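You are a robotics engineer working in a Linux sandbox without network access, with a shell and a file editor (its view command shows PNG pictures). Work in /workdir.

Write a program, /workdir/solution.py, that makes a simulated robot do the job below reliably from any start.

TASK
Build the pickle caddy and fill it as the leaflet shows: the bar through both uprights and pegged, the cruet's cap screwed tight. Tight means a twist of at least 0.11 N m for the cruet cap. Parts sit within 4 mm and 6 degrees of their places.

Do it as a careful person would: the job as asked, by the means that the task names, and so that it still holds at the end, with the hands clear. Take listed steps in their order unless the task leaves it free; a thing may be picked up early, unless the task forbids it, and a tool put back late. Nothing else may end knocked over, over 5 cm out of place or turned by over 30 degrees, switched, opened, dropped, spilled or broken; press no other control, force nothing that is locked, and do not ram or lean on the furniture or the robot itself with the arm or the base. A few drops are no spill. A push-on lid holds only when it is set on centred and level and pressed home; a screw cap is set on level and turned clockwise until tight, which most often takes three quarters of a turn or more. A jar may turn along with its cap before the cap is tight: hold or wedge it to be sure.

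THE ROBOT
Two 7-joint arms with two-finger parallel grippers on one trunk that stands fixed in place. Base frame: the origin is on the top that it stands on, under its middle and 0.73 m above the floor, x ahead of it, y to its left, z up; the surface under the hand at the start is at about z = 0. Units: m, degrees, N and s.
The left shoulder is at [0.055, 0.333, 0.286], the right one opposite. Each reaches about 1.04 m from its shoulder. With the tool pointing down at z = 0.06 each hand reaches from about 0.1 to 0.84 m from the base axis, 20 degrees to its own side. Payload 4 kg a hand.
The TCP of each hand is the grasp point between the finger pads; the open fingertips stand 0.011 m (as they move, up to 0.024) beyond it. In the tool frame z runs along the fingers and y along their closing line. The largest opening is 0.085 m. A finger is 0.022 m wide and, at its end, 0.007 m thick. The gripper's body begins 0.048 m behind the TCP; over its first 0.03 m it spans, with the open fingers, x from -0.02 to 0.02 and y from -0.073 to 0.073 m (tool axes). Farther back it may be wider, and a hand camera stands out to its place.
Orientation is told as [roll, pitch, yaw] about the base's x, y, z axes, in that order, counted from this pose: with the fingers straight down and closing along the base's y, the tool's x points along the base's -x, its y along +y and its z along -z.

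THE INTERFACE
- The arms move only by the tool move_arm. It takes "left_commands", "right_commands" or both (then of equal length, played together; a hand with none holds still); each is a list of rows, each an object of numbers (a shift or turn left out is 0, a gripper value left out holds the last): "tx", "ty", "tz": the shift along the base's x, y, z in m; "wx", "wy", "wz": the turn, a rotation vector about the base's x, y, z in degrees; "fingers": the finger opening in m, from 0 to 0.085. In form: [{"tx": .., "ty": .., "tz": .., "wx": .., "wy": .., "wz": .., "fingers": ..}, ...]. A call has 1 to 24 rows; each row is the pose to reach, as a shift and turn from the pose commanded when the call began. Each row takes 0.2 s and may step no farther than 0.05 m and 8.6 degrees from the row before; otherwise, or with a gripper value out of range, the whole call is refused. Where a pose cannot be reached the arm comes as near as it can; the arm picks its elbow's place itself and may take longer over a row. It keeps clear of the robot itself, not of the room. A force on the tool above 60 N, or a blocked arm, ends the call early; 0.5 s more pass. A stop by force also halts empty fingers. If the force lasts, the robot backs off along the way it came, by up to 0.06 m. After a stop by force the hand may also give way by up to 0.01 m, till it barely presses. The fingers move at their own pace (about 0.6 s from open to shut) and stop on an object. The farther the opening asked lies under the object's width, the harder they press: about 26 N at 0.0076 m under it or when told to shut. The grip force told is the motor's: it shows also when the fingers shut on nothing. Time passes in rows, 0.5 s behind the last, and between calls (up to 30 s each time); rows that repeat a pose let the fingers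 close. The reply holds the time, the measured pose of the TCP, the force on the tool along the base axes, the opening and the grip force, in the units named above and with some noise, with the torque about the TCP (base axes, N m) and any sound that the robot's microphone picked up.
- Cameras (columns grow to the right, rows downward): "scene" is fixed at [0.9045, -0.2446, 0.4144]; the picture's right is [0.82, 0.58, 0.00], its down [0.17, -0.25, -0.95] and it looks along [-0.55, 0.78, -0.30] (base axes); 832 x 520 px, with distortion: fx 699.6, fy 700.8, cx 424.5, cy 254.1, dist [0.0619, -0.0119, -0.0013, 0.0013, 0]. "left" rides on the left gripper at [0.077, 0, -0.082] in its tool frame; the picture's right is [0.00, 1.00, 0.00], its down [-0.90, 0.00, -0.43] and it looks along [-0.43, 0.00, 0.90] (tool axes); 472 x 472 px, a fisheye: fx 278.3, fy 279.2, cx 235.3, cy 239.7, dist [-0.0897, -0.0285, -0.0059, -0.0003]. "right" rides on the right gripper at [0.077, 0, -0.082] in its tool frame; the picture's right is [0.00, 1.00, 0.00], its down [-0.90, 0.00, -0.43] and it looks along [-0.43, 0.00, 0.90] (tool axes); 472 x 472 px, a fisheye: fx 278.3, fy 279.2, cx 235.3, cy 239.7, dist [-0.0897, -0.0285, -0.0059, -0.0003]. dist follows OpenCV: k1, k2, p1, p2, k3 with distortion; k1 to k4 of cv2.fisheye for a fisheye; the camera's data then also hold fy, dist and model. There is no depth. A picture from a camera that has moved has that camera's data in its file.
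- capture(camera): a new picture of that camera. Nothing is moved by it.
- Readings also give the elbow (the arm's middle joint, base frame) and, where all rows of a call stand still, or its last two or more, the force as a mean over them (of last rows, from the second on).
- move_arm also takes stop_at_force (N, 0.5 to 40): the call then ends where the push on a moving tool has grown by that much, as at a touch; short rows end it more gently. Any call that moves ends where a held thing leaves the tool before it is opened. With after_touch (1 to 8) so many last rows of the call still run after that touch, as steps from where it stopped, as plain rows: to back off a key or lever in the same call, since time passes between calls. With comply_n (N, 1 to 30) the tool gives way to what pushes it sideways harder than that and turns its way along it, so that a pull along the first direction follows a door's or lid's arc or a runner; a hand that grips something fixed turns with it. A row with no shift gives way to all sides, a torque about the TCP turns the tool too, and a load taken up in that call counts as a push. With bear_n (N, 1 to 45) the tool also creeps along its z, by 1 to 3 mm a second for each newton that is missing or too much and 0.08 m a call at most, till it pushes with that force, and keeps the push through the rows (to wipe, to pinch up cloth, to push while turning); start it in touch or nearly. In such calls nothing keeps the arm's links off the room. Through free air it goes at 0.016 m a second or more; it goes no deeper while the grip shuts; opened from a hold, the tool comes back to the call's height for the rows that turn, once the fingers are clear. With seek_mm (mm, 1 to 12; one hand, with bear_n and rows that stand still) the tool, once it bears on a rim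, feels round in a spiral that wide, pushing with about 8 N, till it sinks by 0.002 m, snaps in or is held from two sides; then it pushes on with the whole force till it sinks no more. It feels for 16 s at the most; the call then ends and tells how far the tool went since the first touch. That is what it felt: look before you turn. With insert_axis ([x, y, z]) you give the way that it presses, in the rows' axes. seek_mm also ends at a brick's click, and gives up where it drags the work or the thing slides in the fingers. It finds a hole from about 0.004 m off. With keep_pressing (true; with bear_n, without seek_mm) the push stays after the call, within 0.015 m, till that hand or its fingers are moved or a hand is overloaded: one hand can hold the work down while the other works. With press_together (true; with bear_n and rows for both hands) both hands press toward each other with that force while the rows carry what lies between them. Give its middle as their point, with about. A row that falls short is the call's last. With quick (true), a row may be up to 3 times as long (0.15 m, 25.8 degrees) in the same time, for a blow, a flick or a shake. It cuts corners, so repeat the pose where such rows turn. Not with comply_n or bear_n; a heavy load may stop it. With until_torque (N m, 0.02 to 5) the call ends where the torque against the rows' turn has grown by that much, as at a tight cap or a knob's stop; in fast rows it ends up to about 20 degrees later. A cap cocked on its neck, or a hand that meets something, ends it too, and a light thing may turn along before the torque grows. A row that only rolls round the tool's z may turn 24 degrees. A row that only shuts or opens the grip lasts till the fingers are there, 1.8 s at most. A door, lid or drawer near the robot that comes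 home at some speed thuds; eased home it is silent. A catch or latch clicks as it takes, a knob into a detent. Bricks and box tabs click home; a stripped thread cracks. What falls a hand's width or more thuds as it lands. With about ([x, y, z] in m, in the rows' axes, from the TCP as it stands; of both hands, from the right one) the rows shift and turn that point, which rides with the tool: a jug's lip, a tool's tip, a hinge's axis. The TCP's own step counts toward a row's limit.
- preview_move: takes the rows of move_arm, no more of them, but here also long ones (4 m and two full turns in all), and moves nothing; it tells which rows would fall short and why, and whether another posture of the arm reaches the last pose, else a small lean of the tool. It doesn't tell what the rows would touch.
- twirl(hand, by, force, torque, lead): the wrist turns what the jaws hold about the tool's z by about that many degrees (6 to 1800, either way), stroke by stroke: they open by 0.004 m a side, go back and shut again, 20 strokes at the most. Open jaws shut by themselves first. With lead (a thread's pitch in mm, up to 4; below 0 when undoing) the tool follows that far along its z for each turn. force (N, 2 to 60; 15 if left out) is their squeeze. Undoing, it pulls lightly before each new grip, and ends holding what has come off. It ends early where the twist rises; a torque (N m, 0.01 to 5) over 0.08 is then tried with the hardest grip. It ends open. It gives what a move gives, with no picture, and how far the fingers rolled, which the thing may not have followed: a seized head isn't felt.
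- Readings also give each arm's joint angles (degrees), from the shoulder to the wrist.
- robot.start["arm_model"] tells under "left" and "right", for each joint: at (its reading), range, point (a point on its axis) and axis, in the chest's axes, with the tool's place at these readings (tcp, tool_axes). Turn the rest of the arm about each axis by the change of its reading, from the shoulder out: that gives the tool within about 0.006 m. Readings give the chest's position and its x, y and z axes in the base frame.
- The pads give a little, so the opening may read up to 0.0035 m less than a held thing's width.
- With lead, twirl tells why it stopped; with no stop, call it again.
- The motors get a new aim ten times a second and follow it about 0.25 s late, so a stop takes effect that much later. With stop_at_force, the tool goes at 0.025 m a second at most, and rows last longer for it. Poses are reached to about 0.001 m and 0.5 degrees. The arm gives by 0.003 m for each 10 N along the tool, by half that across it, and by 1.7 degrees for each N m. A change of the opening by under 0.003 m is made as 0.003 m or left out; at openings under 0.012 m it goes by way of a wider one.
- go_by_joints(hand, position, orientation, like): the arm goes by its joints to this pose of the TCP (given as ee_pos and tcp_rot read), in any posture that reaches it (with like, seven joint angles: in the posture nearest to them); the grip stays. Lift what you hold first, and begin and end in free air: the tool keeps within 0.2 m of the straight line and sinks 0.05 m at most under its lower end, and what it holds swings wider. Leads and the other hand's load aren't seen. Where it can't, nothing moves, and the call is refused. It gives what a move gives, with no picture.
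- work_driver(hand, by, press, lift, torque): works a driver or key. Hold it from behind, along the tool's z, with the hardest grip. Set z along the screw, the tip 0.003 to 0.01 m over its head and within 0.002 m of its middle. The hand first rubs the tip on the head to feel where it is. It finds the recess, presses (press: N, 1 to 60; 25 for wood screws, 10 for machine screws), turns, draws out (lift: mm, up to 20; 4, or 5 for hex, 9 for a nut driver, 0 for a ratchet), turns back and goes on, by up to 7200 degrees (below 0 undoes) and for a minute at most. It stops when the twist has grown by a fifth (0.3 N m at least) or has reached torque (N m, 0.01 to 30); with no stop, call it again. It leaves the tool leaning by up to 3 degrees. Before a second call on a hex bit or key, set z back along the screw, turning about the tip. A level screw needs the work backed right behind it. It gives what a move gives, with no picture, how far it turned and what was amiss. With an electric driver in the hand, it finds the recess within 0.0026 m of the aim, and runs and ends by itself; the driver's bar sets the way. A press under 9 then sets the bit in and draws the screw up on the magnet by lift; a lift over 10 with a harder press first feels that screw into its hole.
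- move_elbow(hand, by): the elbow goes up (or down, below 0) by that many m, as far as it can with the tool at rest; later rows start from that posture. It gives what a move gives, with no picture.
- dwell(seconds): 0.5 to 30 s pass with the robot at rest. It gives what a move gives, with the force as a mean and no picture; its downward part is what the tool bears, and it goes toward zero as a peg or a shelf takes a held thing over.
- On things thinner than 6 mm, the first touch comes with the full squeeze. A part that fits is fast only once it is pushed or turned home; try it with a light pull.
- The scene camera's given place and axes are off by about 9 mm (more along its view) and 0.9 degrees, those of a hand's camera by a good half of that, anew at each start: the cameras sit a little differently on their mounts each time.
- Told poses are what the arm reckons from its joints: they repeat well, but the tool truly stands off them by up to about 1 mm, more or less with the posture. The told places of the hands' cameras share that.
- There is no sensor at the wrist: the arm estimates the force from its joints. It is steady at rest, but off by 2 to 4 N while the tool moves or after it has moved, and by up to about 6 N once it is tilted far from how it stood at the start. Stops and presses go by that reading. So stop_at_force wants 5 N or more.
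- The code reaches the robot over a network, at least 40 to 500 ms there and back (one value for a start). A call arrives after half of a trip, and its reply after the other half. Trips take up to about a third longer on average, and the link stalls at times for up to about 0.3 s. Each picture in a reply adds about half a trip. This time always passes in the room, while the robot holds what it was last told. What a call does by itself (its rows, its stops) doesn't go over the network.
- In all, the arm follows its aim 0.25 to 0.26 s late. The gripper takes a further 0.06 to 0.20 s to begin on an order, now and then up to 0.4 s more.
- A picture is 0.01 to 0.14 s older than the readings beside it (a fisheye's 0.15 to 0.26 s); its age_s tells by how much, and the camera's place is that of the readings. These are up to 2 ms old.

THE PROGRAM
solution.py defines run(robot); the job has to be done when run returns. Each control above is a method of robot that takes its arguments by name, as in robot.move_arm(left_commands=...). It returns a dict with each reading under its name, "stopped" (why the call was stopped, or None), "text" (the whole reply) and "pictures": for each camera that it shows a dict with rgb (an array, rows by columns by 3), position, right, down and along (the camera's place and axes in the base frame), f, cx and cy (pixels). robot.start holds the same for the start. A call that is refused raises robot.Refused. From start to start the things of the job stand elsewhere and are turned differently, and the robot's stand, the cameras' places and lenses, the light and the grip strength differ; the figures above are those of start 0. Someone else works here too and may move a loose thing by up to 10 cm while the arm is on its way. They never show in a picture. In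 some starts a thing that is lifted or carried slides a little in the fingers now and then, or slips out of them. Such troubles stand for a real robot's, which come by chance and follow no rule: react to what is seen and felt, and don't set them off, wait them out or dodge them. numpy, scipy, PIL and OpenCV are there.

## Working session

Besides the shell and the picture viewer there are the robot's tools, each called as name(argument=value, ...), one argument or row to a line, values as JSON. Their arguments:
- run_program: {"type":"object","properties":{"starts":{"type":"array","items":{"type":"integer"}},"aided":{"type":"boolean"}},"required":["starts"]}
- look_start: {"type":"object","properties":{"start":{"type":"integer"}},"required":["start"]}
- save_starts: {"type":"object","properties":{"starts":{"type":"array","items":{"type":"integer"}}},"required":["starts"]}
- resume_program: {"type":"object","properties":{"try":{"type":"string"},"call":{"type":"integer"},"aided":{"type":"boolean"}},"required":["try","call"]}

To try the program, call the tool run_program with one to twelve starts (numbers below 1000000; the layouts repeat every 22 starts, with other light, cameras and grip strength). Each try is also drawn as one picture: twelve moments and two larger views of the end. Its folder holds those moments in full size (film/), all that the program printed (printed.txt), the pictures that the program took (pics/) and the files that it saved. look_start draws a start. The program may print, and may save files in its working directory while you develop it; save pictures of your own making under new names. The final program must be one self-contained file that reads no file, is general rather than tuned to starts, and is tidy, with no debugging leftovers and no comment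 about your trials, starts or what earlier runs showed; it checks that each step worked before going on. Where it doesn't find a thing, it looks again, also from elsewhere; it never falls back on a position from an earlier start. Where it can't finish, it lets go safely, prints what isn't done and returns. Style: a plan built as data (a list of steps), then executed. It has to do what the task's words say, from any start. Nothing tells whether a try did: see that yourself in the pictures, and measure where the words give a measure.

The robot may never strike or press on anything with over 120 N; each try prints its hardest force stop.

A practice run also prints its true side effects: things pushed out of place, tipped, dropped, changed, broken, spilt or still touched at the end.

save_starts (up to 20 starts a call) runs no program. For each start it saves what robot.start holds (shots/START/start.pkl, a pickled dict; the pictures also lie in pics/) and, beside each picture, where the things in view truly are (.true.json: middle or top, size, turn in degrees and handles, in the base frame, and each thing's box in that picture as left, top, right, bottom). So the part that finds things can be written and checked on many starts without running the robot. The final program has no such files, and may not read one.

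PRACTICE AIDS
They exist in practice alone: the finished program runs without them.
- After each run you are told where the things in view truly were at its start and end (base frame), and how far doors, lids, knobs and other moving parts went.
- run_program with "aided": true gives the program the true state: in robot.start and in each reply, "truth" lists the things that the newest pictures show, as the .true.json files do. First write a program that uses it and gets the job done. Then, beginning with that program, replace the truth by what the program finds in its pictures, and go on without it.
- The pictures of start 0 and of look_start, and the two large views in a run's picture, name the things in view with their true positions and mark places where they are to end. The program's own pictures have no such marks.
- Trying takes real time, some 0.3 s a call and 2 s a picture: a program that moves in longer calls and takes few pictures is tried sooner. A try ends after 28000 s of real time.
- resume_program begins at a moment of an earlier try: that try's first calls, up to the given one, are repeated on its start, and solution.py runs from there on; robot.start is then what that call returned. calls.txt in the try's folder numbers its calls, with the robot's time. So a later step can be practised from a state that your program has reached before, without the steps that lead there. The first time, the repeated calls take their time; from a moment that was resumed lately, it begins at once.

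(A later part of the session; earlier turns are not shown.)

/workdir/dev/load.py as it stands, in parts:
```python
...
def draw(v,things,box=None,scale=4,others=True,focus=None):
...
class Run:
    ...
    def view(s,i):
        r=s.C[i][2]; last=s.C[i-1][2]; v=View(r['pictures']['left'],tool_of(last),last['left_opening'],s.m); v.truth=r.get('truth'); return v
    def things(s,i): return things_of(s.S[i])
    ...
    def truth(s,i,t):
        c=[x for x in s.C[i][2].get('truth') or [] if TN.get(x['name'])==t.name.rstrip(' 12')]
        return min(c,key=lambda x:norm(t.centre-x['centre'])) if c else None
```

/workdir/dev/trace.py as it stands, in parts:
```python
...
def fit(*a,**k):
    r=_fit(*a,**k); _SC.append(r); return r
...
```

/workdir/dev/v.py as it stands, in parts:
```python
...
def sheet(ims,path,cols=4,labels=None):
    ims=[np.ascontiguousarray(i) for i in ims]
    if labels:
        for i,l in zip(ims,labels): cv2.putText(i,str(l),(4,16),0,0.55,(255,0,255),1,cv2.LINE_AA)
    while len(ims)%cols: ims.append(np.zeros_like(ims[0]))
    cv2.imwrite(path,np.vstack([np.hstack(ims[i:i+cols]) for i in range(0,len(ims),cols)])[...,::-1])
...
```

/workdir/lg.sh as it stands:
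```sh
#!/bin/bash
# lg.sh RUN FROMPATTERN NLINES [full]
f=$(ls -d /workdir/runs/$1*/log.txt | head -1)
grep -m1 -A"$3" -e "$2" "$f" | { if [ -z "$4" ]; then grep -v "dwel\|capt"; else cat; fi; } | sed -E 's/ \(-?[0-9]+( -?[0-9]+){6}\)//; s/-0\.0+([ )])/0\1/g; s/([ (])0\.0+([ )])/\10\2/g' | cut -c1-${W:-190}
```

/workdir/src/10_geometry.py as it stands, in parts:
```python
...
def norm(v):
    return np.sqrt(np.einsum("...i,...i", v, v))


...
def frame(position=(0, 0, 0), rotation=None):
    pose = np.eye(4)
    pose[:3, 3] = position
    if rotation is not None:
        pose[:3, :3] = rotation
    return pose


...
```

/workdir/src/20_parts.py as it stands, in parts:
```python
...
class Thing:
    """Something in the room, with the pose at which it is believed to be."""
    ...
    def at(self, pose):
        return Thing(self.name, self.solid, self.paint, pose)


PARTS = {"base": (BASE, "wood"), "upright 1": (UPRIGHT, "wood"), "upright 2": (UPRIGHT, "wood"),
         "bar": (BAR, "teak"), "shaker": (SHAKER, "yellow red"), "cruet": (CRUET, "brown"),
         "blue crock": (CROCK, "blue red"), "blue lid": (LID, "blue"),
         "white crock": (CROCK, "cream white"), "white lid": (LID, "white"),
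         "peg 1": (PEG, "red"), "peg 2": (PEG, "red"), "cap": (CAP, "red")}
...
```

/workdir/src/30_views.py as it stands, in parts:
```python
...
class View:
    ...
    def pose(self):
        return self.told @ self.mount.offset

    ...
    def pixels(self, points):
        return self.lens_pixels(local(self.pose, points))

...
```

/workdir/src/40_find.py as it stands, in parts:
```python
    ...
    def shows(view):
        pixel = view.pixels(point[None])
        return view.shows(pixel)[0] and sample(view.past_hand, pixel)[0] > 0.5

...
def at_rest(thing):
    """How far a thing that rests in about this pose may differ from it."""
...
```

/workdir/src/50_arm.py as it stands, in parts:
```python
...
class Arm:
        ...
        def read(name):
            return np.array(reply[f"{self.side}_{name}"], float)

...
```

```bash
cd /workdir && grep -n "hardest" runs/017_start8/log.txt | head -1 | cut -c1-20; grep -n "hardest" runs/017_start4/log.txt | head -1 | cut -c1-20;  n=$(grep -n "hardest" runs/017_start8/log.txt | head -1 | cut -d: -f1); sed -n "$((n-22)),$((n+3))p" runs/017_start8/log.txt | grep -v "dwel\|capt" | cut -c1-330
```

```text
527:  #393 move 5  t
SEE_BASE base (444.8 618.0 24.0) T0.0 err(-0.2 -0.0 -0.0) trueT0 yawerr-0.1 sc(76) cpu0
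LEAVE_IN blue lid (474.6 577.8 77.5) T0.4 err(-0.4 -0.2 0.5) trueT0 sc(76 61) cpu0
==== DONE blue lid t604
==== STEP cruet call 379 t604
  #380 move 6  t606 (352.7 394.4 167.7) (0.4 0.3 -169.7) F(2.6 1.3 0.8) T(-0.21 0.54 -0.05) op24.6 (40 17 66 126 -21 48 29) 
  #383 move 6  t609 (339.4 429.7 162.1) (16.1 -8.3 -131.6) F(0.7 -0.5 -0.9) T(-0.13 -0.01 -0.07) op24.6 (12 23 66 126 -42 62 30) 
LOCATE 0.61 cruet (353.3 394.7 49.0) T0.0 err(-0.7 -0.3 -0.0) trueT0 sc(61 12 11 64) cpu0
TAKE cruet cost0.5 grip(0, 0, 41) tilt0 roll-10>-23
  #386 move 5  t612 (352.7 394.2 116.0) (-0.1 0.3 -158.3) F(-0.9 -0.7 2.1) T(-0.05 -0.09 -0.04) op64.4 (34 26 62 131 -35 42 31) 
  #389 move 3  t615 (352.5 394.6 105.5) (-0.1 0.2 -174.7) F(1.3 -2.1 2.6) T(0.37 0.15 0.08) op64.4 (28 25 54 131 -34 38 46) 
  #390 move 8 stop_a=8 t617 (353.5 394.4 65.6) (0.1 -0.4 -174.1) F(-0.9 -0.4 2.7) T(-0.03 -0.13 0.03) op64.4 (22 31 47 133 -44 33 54) 
  #391 move 1  t618 (353.5 394.4 65.8) (0.1 -0.4 -174.1) F(-0.4 -0.1 2.7) T(-0.05 -0.13 0.01) op46.0 (22 31 46 133 -44 33 54) 
TAKE cruet (353.3 394.5 49.0) T0.0 err(-0.7 -0.5 -0.0) trueT0 sc(38 41) cpu0
  #392 move 13  t622 (418.2 665.7 122.8) (0.7 0.8 -115.3) F(-5.1 -2.2 52.3) T(-0.51 0.06 -0.07) op45.2 (-8 48 62 96 -46 65 18) 
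  #393 move 5  t624 (413.8 656.7 123.7) (-0.7 -0.8 -115.2) F(-0.8 -0.5 2.2) T(-0.11 -0.24 0.06) op45.2 (-7 48 62 95 -45 67 16) ['stops so far: 1, the hardest at 60 N', 'stopped in row 5 (left hand): the force on the tool passed its limit at 60 N (the readings are from after the stop); the commanded pose is now the measured one']
!!!! TROUBLE the hand did not get to its goal
RECOVER 
  #394 move 8  t626 (369.6 786.7 85.2) (-0.7 -0.7 -115.2) F(-0.4 -1.7 0.5) T(0.16 0.00 -0.11) op45.2 (-27 57 57 82 -48 69 25) ['stops so far: 1, the hardest at 60 N']
```

```bash
cd /workdir && for r in 017_start20 017_start12 017_start8 017_start4; do grep -E "LOCATE|SET_RIGHT|^TAKE .*cost|TROUBLE" runs/$r/log.txt | grep -v "upright" | sed -E 's/ cpu.*//' | cut -c1-130 | head -30; echo; done
```

```text
LOCATE 0.68 white crock (515.0 584.4 38.0) T0.0 err(-0.0 -0.6 -0.0) trueT0 sc(30 23 28 22 68 25 20)
TAKE white crock cost1.5 grip(0, 0, 38) tilt10 roll2>6
LOCATE 0.82 blue crock (451.7 1022.4 33.9) T25.3 err(-0.3 -0.6 -1.1) trueT26 sc(19 51 22 25 82 82)
SET_RIGHT blue crock
TAKE blue crock cost6.5 grip(0, 0, 38) tilt25 roll-4>6
LOCATE 0.60 blue crock (313.3 849.9 38.0) T0.0 err(-0.7 -0.1 -0.0) trueT0 sc(60 19 22 65)
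TAKE blue crock cost1.3 grip(0, 0, 38) tilt0 roll-12>-47
LOCATE 0.67 white lid (495.0 270.7 21.0) T18.6 err(0.0 -1.3 1.0) trueT19 sc(8 33 67 66 18 26 58 27)
LOCATE 0.74 white lid (494.8 270.7 21.5) T20.1 err(-0.2 -1.3 1.5) trueT19 sc(50 74 74 18 17 59 28 74)
SET_RIGHT white lid
TAKE white lid cost0.2 grip(0, 0, 20) tilt20 roll-3>4
LOCATE 0.64 white lid (335.7 429.6 25.5) T2.1 err(-0.3 -1.4 0.5) trueT0 sc(61 53 34 78 64)
SET_RIGHT white lid
TAKE white lid cost0.1 grip(0, 0, 20) tilt2 roll-2>4
LOCATE 0.61 white lid (335.9 430.2 25.0) T0.0 err(-0.1 -0.8 -0.0) trueT0 sc(61 29 34 76)
TAKE white lid cost4.3 grip(0, 0, 20) tilt0 roll-8>-8
LOCATE 0.68 blue lid (225.6 938.5 25.0) T0.0 err(-0.4 -0.5 0.0) trueT0 sc(68 62 33 73)
TAKE blue lid cost0.2 grip(0, 0, 20) tilt0 roll-16>-32
LOCATE 0.54 cruet (359.2 327.0 49.0) T0.0 err(-0.8 -1.0 -0.0) trueT0 sc(15 63 54 15 15 53 17 16)
TAKE cruet cost2.1 grip(0, 0, 41) tilt10 roll77>64
LOCATE 0.71 shaker (419.9 898.2 52.0) T0.0 err(-0.1 -0.8 -0.0) trueT0 sc(71 12 13 73)
TAKE shaker cost0.5 grip(0, 0, 66) tilt0 roll0>4

LOCATE 0.78 white crock (348.9 509.6 38.0) T0.0 err(0.9 -0.4 0.0) trueT0 sc(78 23 26 81)
TAKE white crock cost1.2 grip(0, 0, 38) tilt0 roll-15>-28
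LOCATE 0.65 blue crock (302.4 820.4 38.0) T0.0 err(0.4 -0.6 0.0) trueT0 sc(65 22 19 65)
TAKE blue crock cost2.1 grip(0, 0, 38) tilt10 roll-7>-42
LOCATE 0.73 white lid (324.2 355.5 25.0) T0.0 err(0.2 -0.5 -0.0) trueT0 sc(73 70 34 81)
TAKE white lid cost1.2 grip(0, 0, 20) tilt0 roll-1>2
LOCATE 0.79 blue lid (201.0 925.9 24.2) T31.0 err(0.0 -0.1 1.2) trueT31 sc(46 47 79 18 18 25 21 79)
SET_RIGHT blue lid
TAKE blue lid cost0.3 grip(0, 0, 20) tilt31 roll-4>-6
LOCATE 0.70 blue lid (268.9 891.5 25.0) T0.0 err(-0.1 -0.5 0.0) trueT0 sc(70 67 33 77)
TAKE blue lid cost0.2 grip(0, 0, 20) tilt0 roll-10>-16
LOCATE 0.44 cruet (483.5 213.2 22.9) T90.0 err(0.5 0.2 -0.1) trueT90 sc(20 55 13 44 20 15 44 20)
SET_RIGHT cruet
TAKE cruet cost11.1 grip(0, 0, 41) tilt45 roll55>116
LOCATE 0.59 cruet (364.9 330.2 49.0) T0.0 err(0.9 0.2 0.0) trueT0 sc(59 15 16 65)
TAKE cruet cost2.0 grip(0, 0, 41) tilt10 roll10>66
LOCATE 0.72 shaker (215.4 999.4 52.0) T0.0 err(0.4 0.4 -0.0) trueT0 sc(72 18 18 76)
TAKE shaker cost0.9 grip(0, 0, 66) tilt0 roll8>7

LOCATE 0.78 white crock (322.4 481.2 38.0) T0.0 err(0.4 -0.8 0.0) trueT0 sc(78 25 25 79)
TAKE white crock cost0.1 grip(0, 0, 38) tilt0 roll32>31
LOCATE 0.65 blue crock (320.9 825.1 38.0) T0.0 err(-0.1 -0.9 -0.0) trueT0 sc(65 19 15 67)
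TAKE blue crock cost0.1 grip(0, 0, 38) tilt0 roll2>-5
LOCATE 0.77 white lid (439.2 289.9 21.5) T20.0 err(0.2 -0.1 1.5) trueT19 sc(47 77 77 18 31 66 28 76)
SET_RIGHT white lid
TAKE white lid cost0.1 grip(0, 0, 20) tilt20 roll6>1
LOCATE 0.74 white lid (314.2 486.5 25.0) T0.0 err(-0.8 -0.5 0.0) trueT0 sc(74 72 36 83)
TAKE white lid cost0.2 grip(0, 0, 20) tilt0 roll-2>1
!!!! TROUBLE the hand did not get to its goal
LOCATE 0.79 white lid (374.0 791.8 25.0) T0.0 err(-1.0 -1.2 0.0) trueT0 sc(79 71 38 85)
TAKE white lid cost0.2 grip(0, 0, 20) tilt0 roll6>1
!!!! TROUBLE the white lid does not sit in its seat
LOCATE 0.61 white lid (402.5 589.3 49.0) T178.8 err(-0.5 -0.7 -10.0) trueT0 sc(21 61 43 54)
SET_RIGHT white lid
!!!! TROUBLE the white lid cannot be reached
LOCATE 0.78 blue lid (260.9 965.6 25.0) T0.0 err(-1.1 -1.4 0.0) trueT0 sc(78 62 34 80)
TAKE blue lid cost0.3 grip(0, 0, 20) tilt0 roll3>-5
LOCATE 0.61 cruet (353.3 394.7 49.0) T0.0 err(-0.7 -0.3 -0.0) trueT0 sc(61 12 11 64)
TAKE cruet cost0.5 grip(0, 0, 41) tilt0 roll-10>-23
!!!! TROUBLE the hand did not get to its goal
LOCATE 0.65 cruet (370.0 786.8 49.0) T0.0 err(-1.0 -0.2 -0.0) trueT0 sc(65 14 15 74)
TAKE cruet cost0.4 grip(0, 0, 41) tilt0 roll-21>-23
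!!!! TROUBLE the hand did not get to its goal
LOCATE 0.46 cruet (365.5 787.9 49.0) T0.0 err(-0.5 -0.1 -0.0) trueT0 sc(16 51 44 14 14 46 14 16)
TAKE cruet cost0.6 grip(0, 0, 41) tilt0 roll16>-23
!!!! TROUBLE the hand did not get to its goal
LOCATE 0.80 shaker (478.0 752.2 52.0) T0.0 err(-1.0 -0.8 0.0) trueT0 sc(80 16 16 82)
TAKE shaker cost0.3 grip(0, 0, 66) tilt0 roll-22>-59

LOCATE 0.77 white crock (325.6 464.1 38.1) T0.0 err(0.6 -0.9 0.1) trueT0 sc(77 27 25 83)
TAKE white crock cost1.4 grip(0, 0, 38) tilt0 roll-13>-62
!!!! TROUBLE the white crock did not go into its seat
LOCATE 0.73 white crock (354.3 772.5 38.1) T0.0 err(0.3 -0.5 0.1) trueT0 sc(73 28 24 77)
TAKE white crock cost1.4 grip(0, 0, 38) tilt0 roll-20>-62
!!!! TROUBLE the white crock did not go into its seat
LOCATE 0.79 white crock (353.4 772.4 38.0) T0.0 err(0.4 -0.6 0.0) trueT0 sc(79 27 34 83)
TAKE white crock cost1.4 grip(0, 0, 38) tilt0 roll5>-62
!!!! TROUBLE the white crock does not sit in its seat
LOCATE 0.59 blue crock (311.1 872.0 38.0) T0.0 err(1.1 -1.0 0.0) trueT0 sc(59 23 24 59)
TAKE blue crock cost2.3 grip(0, 0, 38) tilt10 roll-47>-78
!!!! TROUBLE the blue crock did not go into its seat
LOCATE 0.65 blue crock (353.9 772.5 38.0) T0.0 err(0.9 -0.5 0.0) trueT0 sc(65 24 23 66)
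TAKE blue crock cost5.0 grip(0, 0, 38) tilt20 roll24>-84
!!!! TROUBLE the base is not to be seen
LOCATE 0.71 blue crock (353.9 770.4 38.0) T0.0 err(0.9 -0.6 0.0) trueT0 sc(71 23 21 69)
TAKE blue crock cost6.5 grip(0, 0, 38) tilt10 roll-20>-76
!!!! TROUBLE the base is not to be seen
LOCATE 0.70 white lid (310.5 340.2 25.0) T0.0 err(-0.5 -0.8 0.0) trueT0 sc(70 73 34 83)
SET_RIGHT white lid
TAKE white lid cost4.2 grip(0, 0, 21) tilt10 roll-13>-7
LOCATE 0.69 white lid (356.7 371.0 25.0) T0.0 err(-0.3 0.0 0.0) trueT0 sc(69 73 36 84)
TAKE white lid cost0.3 grip(0, 0, 20) tilt0 roll-16>-14
!!!! TROUBLE the hand did not get to its goal
LOCATE 0.83 white lid (356.9 371.3 27.4) T0.7 err(-0.1 -0.7 2.4) trueT0 sc(68 73 35 83 83)
TAKE white lid cost0.4 grip(0, 0, 20) tilt1 roll18>1
!!!! TROUBLE the hand did not get to its goal
LOCATE 0.69 white lid (357.1 370.4 25.0) T0.0 err(0.1 -0.6 0.0) trueT0 sc(69 73 36 83)
TAKE white lid cost4.3 grip(0, 0, 20) tilt0 roll-19>-14
!!!! TROUBLE the hand did not get to its goal
```

```bash
cd /workdir && for r in 017_start8 017_start4; do grep -B3 "did not get to its goal" runs/$r/log.txt | grep -v "dwel\|capt\|^--\|TROUBLE\|^TAKE" | sed -E "s/\['stops so far[^']*',?//; s/the force on the tool passed its limit/F/; s/\(the readings are.*//" | cut -c1-260; echo; done
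```

```text
  #316 move 5  t492 (404.9 589.8 121.1) (-0.2 0.5 -145.1) F(-4.4 -6.8 16.8) T(0.46 -0.19 0.08) op15.6 (-2 38 54 107 -38 54 38) 
  #317 move 1  t493 (402.8 589.8 105.1) (0.2 -0.5 -145.1) F(-0.9 -1.2 -0.1) T(0.14 -0.11 -0.15) op16.0 (-3 40 53 107 -39 54 40) 
  #392 move 13  t622 (418.2 665.7 122.8) (0.7 0.8 -115.3) F(-5.1 -2.2 52.3) T(-0.51 0.06 -0.07) op45.2 (-8 48 62 96 -46 65 18) 
  #393 move 5  t624 (413.8 656.7 123.7) (-0.7 -0.8 -115.2) F(-0.8 -0.5 2.2) T(-0.11 -0.24 0.06) op45.2 (-7 48 62 95 -45 67 16)  'stopped in row 5 (left hand): F at 60 N 
  #414 move 10  t654 (417.8 663.8 122.7) (0.4 0.4 -115.4) F(-5.8 -3.2 51.8) T(-0.65 0.12 0.05) op45.2 (-8 48 61 95 -46 65 18) ]
  #415 move 5  t656 (415.7 660.3 123.2) (0.4 0.1 -115.1) F(-2.5 -0.6 8.6) T(-0.20 -0.15 -0.05) op45.2 (-8 47 61 96 -45 65 17)  'stopped in row 5 (left hand): F at 79 N 
  #436 move 10  t686 (418.5 663.3 122.7) (0.9 0.5 -115.2) F(-5.3 -4.0 52.5) T(-0.42 -0.13 0.03) op45.2 (-8 47 61 96 -46 65 17) ]
  #437 move 5  t688 (415.5 660.8 123.4) (0.8 0.4 -114.9) F(-1.7 -3.5 8.0) T(0.31 0.01 -0.03) op45.2 (-8 47 61 96 -46 65 17)  'stopped in row 5 (left hand): F at 75 N 

  #360 move 10  t691 (421.6 613.1 117.7) (0.0 0.1 -128.3) F(-0.4 -3.6 9.2) T(-0.22 0.21 0.11) op15.5 (-23 34 23 100 -17 49 2) 
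  #361 move 1  t692 (421.6 613.3 117.7) (0.1 0.0 -128.3) F(-2.9 -6.5 18.5) T(-0.25 0.28 0.09) op15.5 (-23 34 23 100 -17 49 2) 
  #383 move 10  t724 (423.7 617.7 124.2) (0.5 1.0 -142.9) F(-0.2 0.3 17.4) T(-0.03 0.20 -0.09) op15.5 (-23 33 24 100 -18 49 18) 
  #384 move 1  t725 (424.2 616.8 124.0) (0.1 1.0 -142.9) F(0.2 1.8 36.6) T(-0.28 0.16 -0.07) op15.5 (-22 33 24 100 -18 49 17) 
  #406 move 11  t759 (424.4 617.6 123.9) (0.5 0.7 -128.0) F(-0.1 0.4 19.9) T(-0.17 -0.19 -0.13) op15.5 (-10 38 44 100 -32 54 15) 
  #407 move 1  t760 (424.4 617.3 123.8) (0.4 1.0 -127.9) F(0.0 1.7 39.2) T(-0.14 -0.18 -0.17) op15.5 (-10 38 44 101 -32 54 15) 
  #448 move 13  t827 (430.2 542.0 122.6) (-0.2 0.4 -98.4) F(-2.8 -2.1 19.9) T(0.00 0.24 0.00) op15.5 (6 38 55 107 -38 55 -16) 
  #449 move 1  t828 (431.0 542.4 122.4) (-0.1 0.4 -98.0) F(-6.2 -4.3 39.1) T(0.26 0.55 -0.01) op15.5 (6 38 55 107 -38 55 -16) 
  #490 move 7  t884 (432.8 543.7 122.9) (0.4 0.6 -98.0) F(0.7 -0.4 19.6) T(-0.01 0.20 -0.06) op15.5 (5 37 52 107 -36 53 -18) 
  #491 move 1  t885 (432.9 543.5 122.6) (0.2 0.5 -98.2) F(1.3 -3.3 37.5) T(0.17 0.29 0.02) op15.5 (5 37 52 107 -36 54 -18) 
  #513 move 7  t918 (431.3 541.3 122.3) (0.2 0.2 -97.9) F(-3.1 -2.9 19.1) T(-0.07 0.21 -0.01) op15.5 (6 38 54 108 -37 54 -16) 
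  #514 move 1  t919 (431.4 541.2 122.0) (0.2 0.4 -97.9) F(-5.1 -9.6 38.9) T(0.14 0.42 0.05) op15.5 (6 38 54 108 -37 54 -17) 
```

View /workdir/runs/017_start8/film.png

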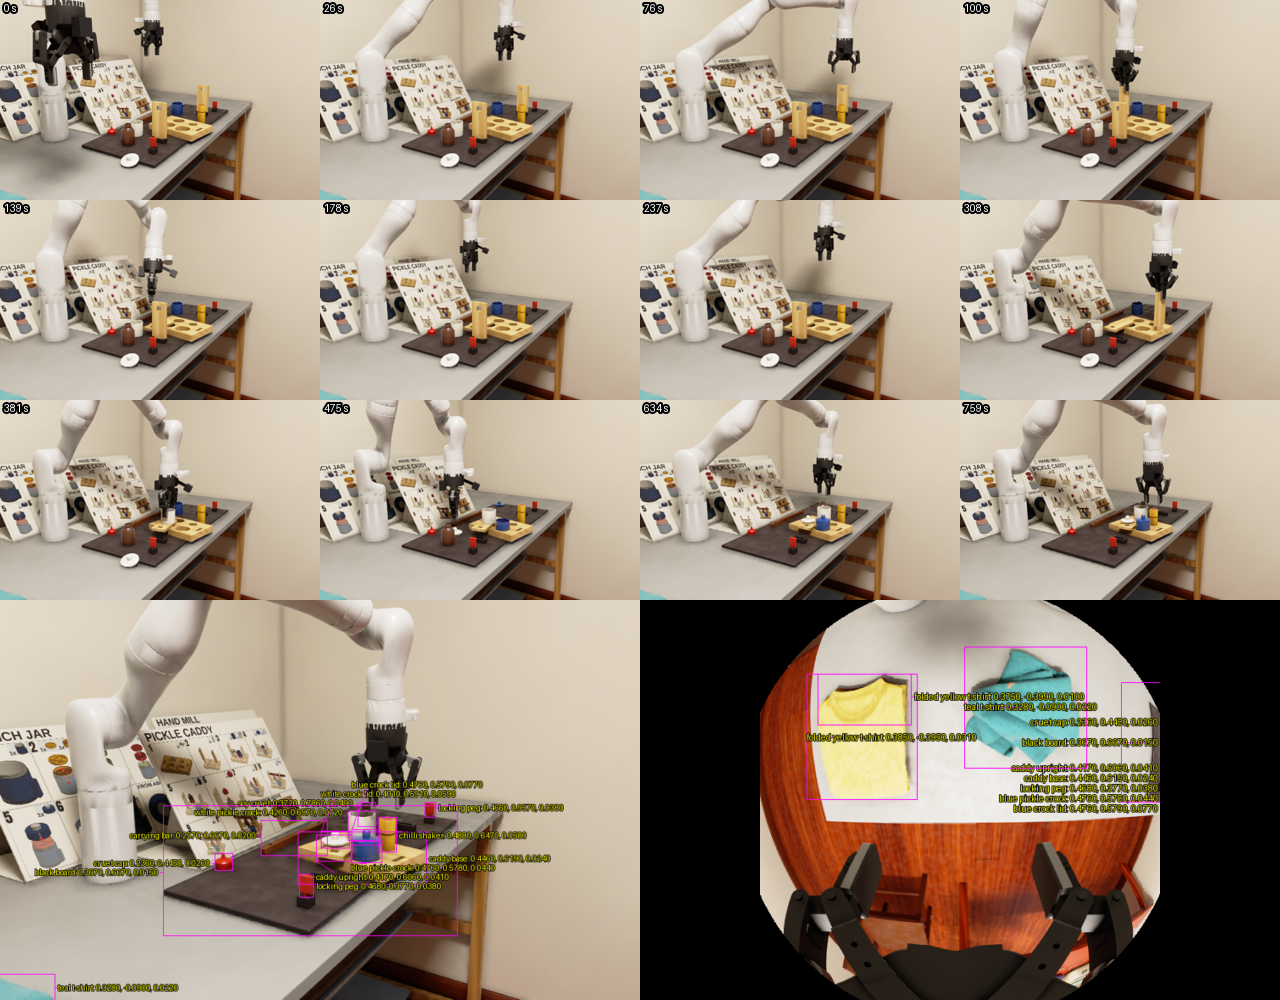

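```bash
cd /workdir && W=175 ./lg.sh 017_start8 "STEP upright 2" 52;  W=175 ./lg.sh 017_start4 "STEP upright 1" 70 | grep -E "SEE|stop_a=7|INSERT|TROUB|seek|LEAVE"
```

```text
==== STEP upright 2 call 166 t262
  #167 move 13  t266 (437.5 466.5 224.6) (-0.1 0 129.7) F(-0.2 0.6 2.1) T(0 -0.07 -0.04) op85.0 
  #170 move 14  t270 (437.1 466.3 225.0) (0.1 0.1 -129.8) F(0.5 0.7 1.5) T(0.01 0.13 0.03) op85.0 
LOCATE 0.86 upright 2 (437.1 467.1 85.0) T0.1 err(-0.9 0.1 0) trueT0 yawerr0.4 sc(86 85) cpu0
TAKE upright 2 cost0.3 grip(0, 0, 135) tilt0 roll19>-50
  #173 move 7  t274 (437.2 467.4 206.2) (-0.1 -0.3 -179.6) F(-1.8 -0.3 1.4) T(0.01 -0.19 0.08) op28.1 
  #176 move 1  t276 (436.5 467.1 196.7) (-0.1 -0.3 -179.5) F(-0.2 0 1.5) T(-0.07 -0.02 0.16) op28.1 
  #177 move 9 stop_a=8 t278 (437.8 466.1 156.5) (-0.1 -0.3 -179.5) F(-0.9 -0.1 4.2) T(0.05 -0.15 0.05) op28.1 
  #178 move 1  t279 (438.4 466.4 156.6) (0 0.2 -179.6) F(-0.6 -0.9 1.9) T(0.07 -0.06 0.06) op10.1 
TAKE upright 2 (437.1 467.1 85.0) T0.1 err(-0.9 0.1 0) trueT0 yawerr0.4 sc(88 87) cpu0
  #179 move 11  t282 (530.8 604.1 185.7) (0.2 -0.2 -100.2) F(-1.5 -0.9 0.9) T(0.19 -0.19 0.02) op10.1 
SEE_BASE base (444.7 618.1 24.0) T0.0 err(-0.3 -0.9 0) trueT0 yawerr0.1 sc(86) cpu0
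SEE_LOAD upright 2 (531.1 600.4 114.4) T0.6 err(0.1 0.4 0.4) trueT2 yawerr0.6 inhand(-2.7 0.5 144.7)(0.4 0 -57.3) sc(77 85) cpu0
  #182 move 1  t284 (531.4 604.7 183.5) (-0.2 0.2 -99.9) F(-1.1 -0.7 0.6) T(0.16 -0.23 0.03) op10.1 
  #183 move 12 stop_a=7 t286 (531.5 605.8 179.7) (0 0.0 -99.9) F(0 -0.1 0.8) T(0.13 0.04 -0.02) op10.1 ["stopped in row 6 (left hand): the force on the tool changed by as much
  #184 move 1  t287 (530.6 605.1 184.7) (0 0.8 -99.9) F(0.4 0.7 -0.1) T(0.04 0.11 -0.15) op10.1 
SEE_BASE base (444.6 618.3 24.0) T0.0 err(-0.4 -0.7 0) trueT0 yawerr0.1 sc(86) cpu0
SEE_LOAD upright 2 (530.4 602.2 112.5) T0.4 err(-0.6 0.2 -0.5) trueT1 yawerr0.1 inhand(-4.5 0.3 144.7)(0.4 0 -57.3) sc(80 87) cpu0
  #187 move 1  t289 (532.0 606.3 183.0) (0 0.1 -99.9) F(-0.3 0.7 0.3) T(0.07 0.01 0) op10.1 
  #188 move 12 stop_a=7 t291 (532.2 606.8 179.6) (0 0.1 -99.9) F(0.4 0.1 3.2) T(0.08 0.16 0.01) op10.1 ["stopped in row 5 (left hand): the force on the tool changed by as much
  #189 move 2 bear_n=10 seek_m=3 t308 (531.2 608.1 175.0) (0.4 0.4 -100.6) F(0.4 0.1 8.7) T(-0.05 -0.08 -0.05) op10.1 ['the left tool went since the first touch: [-0.001, 0.00
  #190 move 1  t309 (530.7 608.4 175.0) (0.4 0.5 -100.1) F(2.0 0.8 3.1) T(0.02 0.04 -0.07) op10.1 
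BEAR upright 2 (530.9 604.9 103.3) T0.4 err(-0.1 2.9 -9.7) trueT1 yawerr-0.1 sc() cpu0
INSERT height 12.3 sc(86 77 85 86 80 87) cpu1
  #191 move 4 bear_n=18 t310 (531.1 610.7 172.7) (0.7 0.7 -100.0) F(0.5 3.0 16.2) T(-0.06 -0.05 -0.02) op10.1 
  #192 move 1  t311 (530.8 609.3 172.6) (0.6 0.7 -100.0) F(0.5 2.6 8.9) T(-0.01 -0.12 -0.03) op10.1 
BEAR upright 2 (531.3 606.0 100.9) T0.7 err(0.3 4.0 -12.1) trueT1 yawerr0 sc() cpu0
  #193 move 1  t312 (530.7 609.1 172.6) (0.6 0.7 -100.0) F(-0.1 0.2 1.2) T(-0.04 0.05 -0.08) op19.5 
  #194 move 3  t314 (528.9 607.0 218.1) (-0.1 0.2 -100.1) F(0 0.0 -1.5) T(-0.06 -0.04 -0.06) op19.5 ['heard: thud, thud']
SEE_BASE base (444.9 617.8 24.0) T0.0 err(-0.1 -0.2 0) trueT0 yawerr-0.1 sc(82) cpu0
!!!! TROUBLE the upright 2 does not sit in its seat
RECOVER 
  #197 move 2  t316 (528.9 606.5 247.9) (-0.1 0.2 -100.1) F(-0.6 1.0 0.7) T(-0.17 -0.10 -0.04) op19.5 
  #198 move 2  t318 (532.3 602.6 230.7) (-0.1 0 -110.1) F(-1.4 -0.2 2.9) T(0.05 -0.20 0.26) op19.5 
  #201 move 14  t322 (531.7 602.4 231.3) (0 -0.1 149.9) F(-0.1 0.1 -0.2) T(0.03 0.02 -0.02) op19.5 
LOCATE 0.45 upright 2 (452.3 687.2 85.0) T0.1 err(65.3 125.2 44.0) trueT90 yawerr1.0 sc(6 9 45 17) cpu0
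  #204 move 3  t325 (451.3 687.7 225.1) (0.4 0.2 169.9) F(0.8 -0.2 1.6) T(0.26 0.03 0.08) op19.5 
SEE_BASE base (466.7 583.0 24.0) T0.0 err(0.7 -1.0 0) trueT0 yawerr-0.2 sc(74) cpu0
SEE_LOAD upright 1 (453.3 669.8 113.8) T0.5 err(0.3 -1.2 0.8) trueT1 yawerr-0.1 inhand(0.1 0.2 144.9)(-0.2 0.1 -57.3) sc(61 63) cpu0
  #52 move 12 stop_a=7 t98 (453.3 670.8 180.1) (-0.2 -0.1 -171.1) F(0.3 1.5 -0.7) T(-0.31 0.28 0.03) op9.9 ["stopped in row 6 (left hand): the force on the tool changed by as 
SEE_BASE base (466.9 583.1 24.0) T0.0 err(0.9 -0.9 0) trueT0 yawerr-0.2 sc(71) cpu0
SEE_LOAD upright 1 (453.7 670.0 112.4) T0.3 err(0.7 -1.0 1.4) trueT0 yawerr-0.1 inhand(0 0.4 144.9)(-0.2 0 -57.3) sc(67 76) cpu0
  #57 move 12 stop_a=7 t105 (453.7 671.4 164.0) (0.1 -0.5 -171.1) F(-1.2 -0.3 4.7) T(-0.34 0.21 -0.01) op9.9 
INSERT height 1.1 sc(74 61 63 71 67 76) cpu0
SEE_BASE base (467.2 583.3 24.0) T0.0 err(1.2 -0.7 0) trueT0 yawerr-0.1 sc(70) cpu0
LEAVE_IN upright 1 (453.1 670.5 91.1) T0.5 err(0.1 -0.5 0.1) trueT0 yawerr0.0 sc(70 66) cpu0
SEE_BASE base (466.4 582.8 24.0) T0.0 err(0.4 -1.2 0) trueT0 yawerr0 sc(71) cpu0
SEE_LOAD upright 2 (477.5 494.8 112.4) T1.6 err(-0.5 -1.2 -0.6) trueT2 yawerr0.2 inhand(-4.4 1.2 146.2)(1.3 -0.2 -57.3) sc(65 29 64 64 28 50 51 28) cpu1
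  #80 move 12 stop_a=7 t137 (481.0 497.0 163.6) (0 1.4 -171.5) F(0.4 1.4 1.9) T(-0.42 0.11 0.03) op9.9 
INSERT height -0.7 sc(65 29 64 64 28 50 51 28) cpu1
```

```bash
cd /workdir && cat > /tmp/a.py <<'E'
exec(open('/workdir/dev/load.py').read())
np.set_printoptions(suppress=True,linewidth=200,precision=2)
# residuals per model ring for round parts in close views
acc={}
for run in ('017_start8','017_start20','017_start12','017_start4'):
    R=Run(run)
    for i in R.caps[11:]:
        if R.S[i]['load'] : continue
        v=R.view(i); T=R.things(i)
        for t in T.values():
            if t.name not in PARTS or not t.solid.round: continue
            x=R.truth(i,t)
            if not x or x['tilt'] or norm(t.centre-x['centre'])>0.004 or norm(t.centre-v.eye)>0.26 or not v.shows(v.pixels(t.centre)): continue
            u=t.at(frame(np.array(x['centre'])-t.solid.middle)); 
            if abs(u.pose[2,3]-0.012)>0.0006 and abs(u.pose[2,3])>0.0006: continue
            u.pose[2,3]=round(u.pose[2,3]/0.012)*0.012
            oth=[o for o in T.values() if o is not t]
            if fit(u,[v],at_rest(u),oth)<0.3: continue
            acc.setdefault(t.name,[]).append((run,i,u.pose))
print({k:len(a) for k,a in acc.items()})
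pickle.dump(acc,open('/tmp/acc.pkl','wb'))
ims=[]
RR={}
for k in ('white lid','blue lid','cruet','cap'):
    a=acc[k]
    for run,i,p in [a[j] for j in np.linspace(0,len(a)-1,4).astype(int)]:
        R=RR.get(run) or RR.setdefault(run,Run(run)); v=R.view(i); t=Thing(k,*PARTS[k],p)
        box=int(t.solid.radius*2.1/norm(t.centre-v.eye)*278)
        ims.append(cv2.resize(draw(v,[t],box,6),(400,400),interpolation=cv2.INTER_AREA))
sheet(ims,'pics/a.png',4)
E
python3 /tmp/a.py
```

```text
{'cruet': 45, 'white crock': 18, 'shaker': 66, 'cap': 4, 'blue crock': 23, 'blue lid': 27, 'white lid': 31}
```

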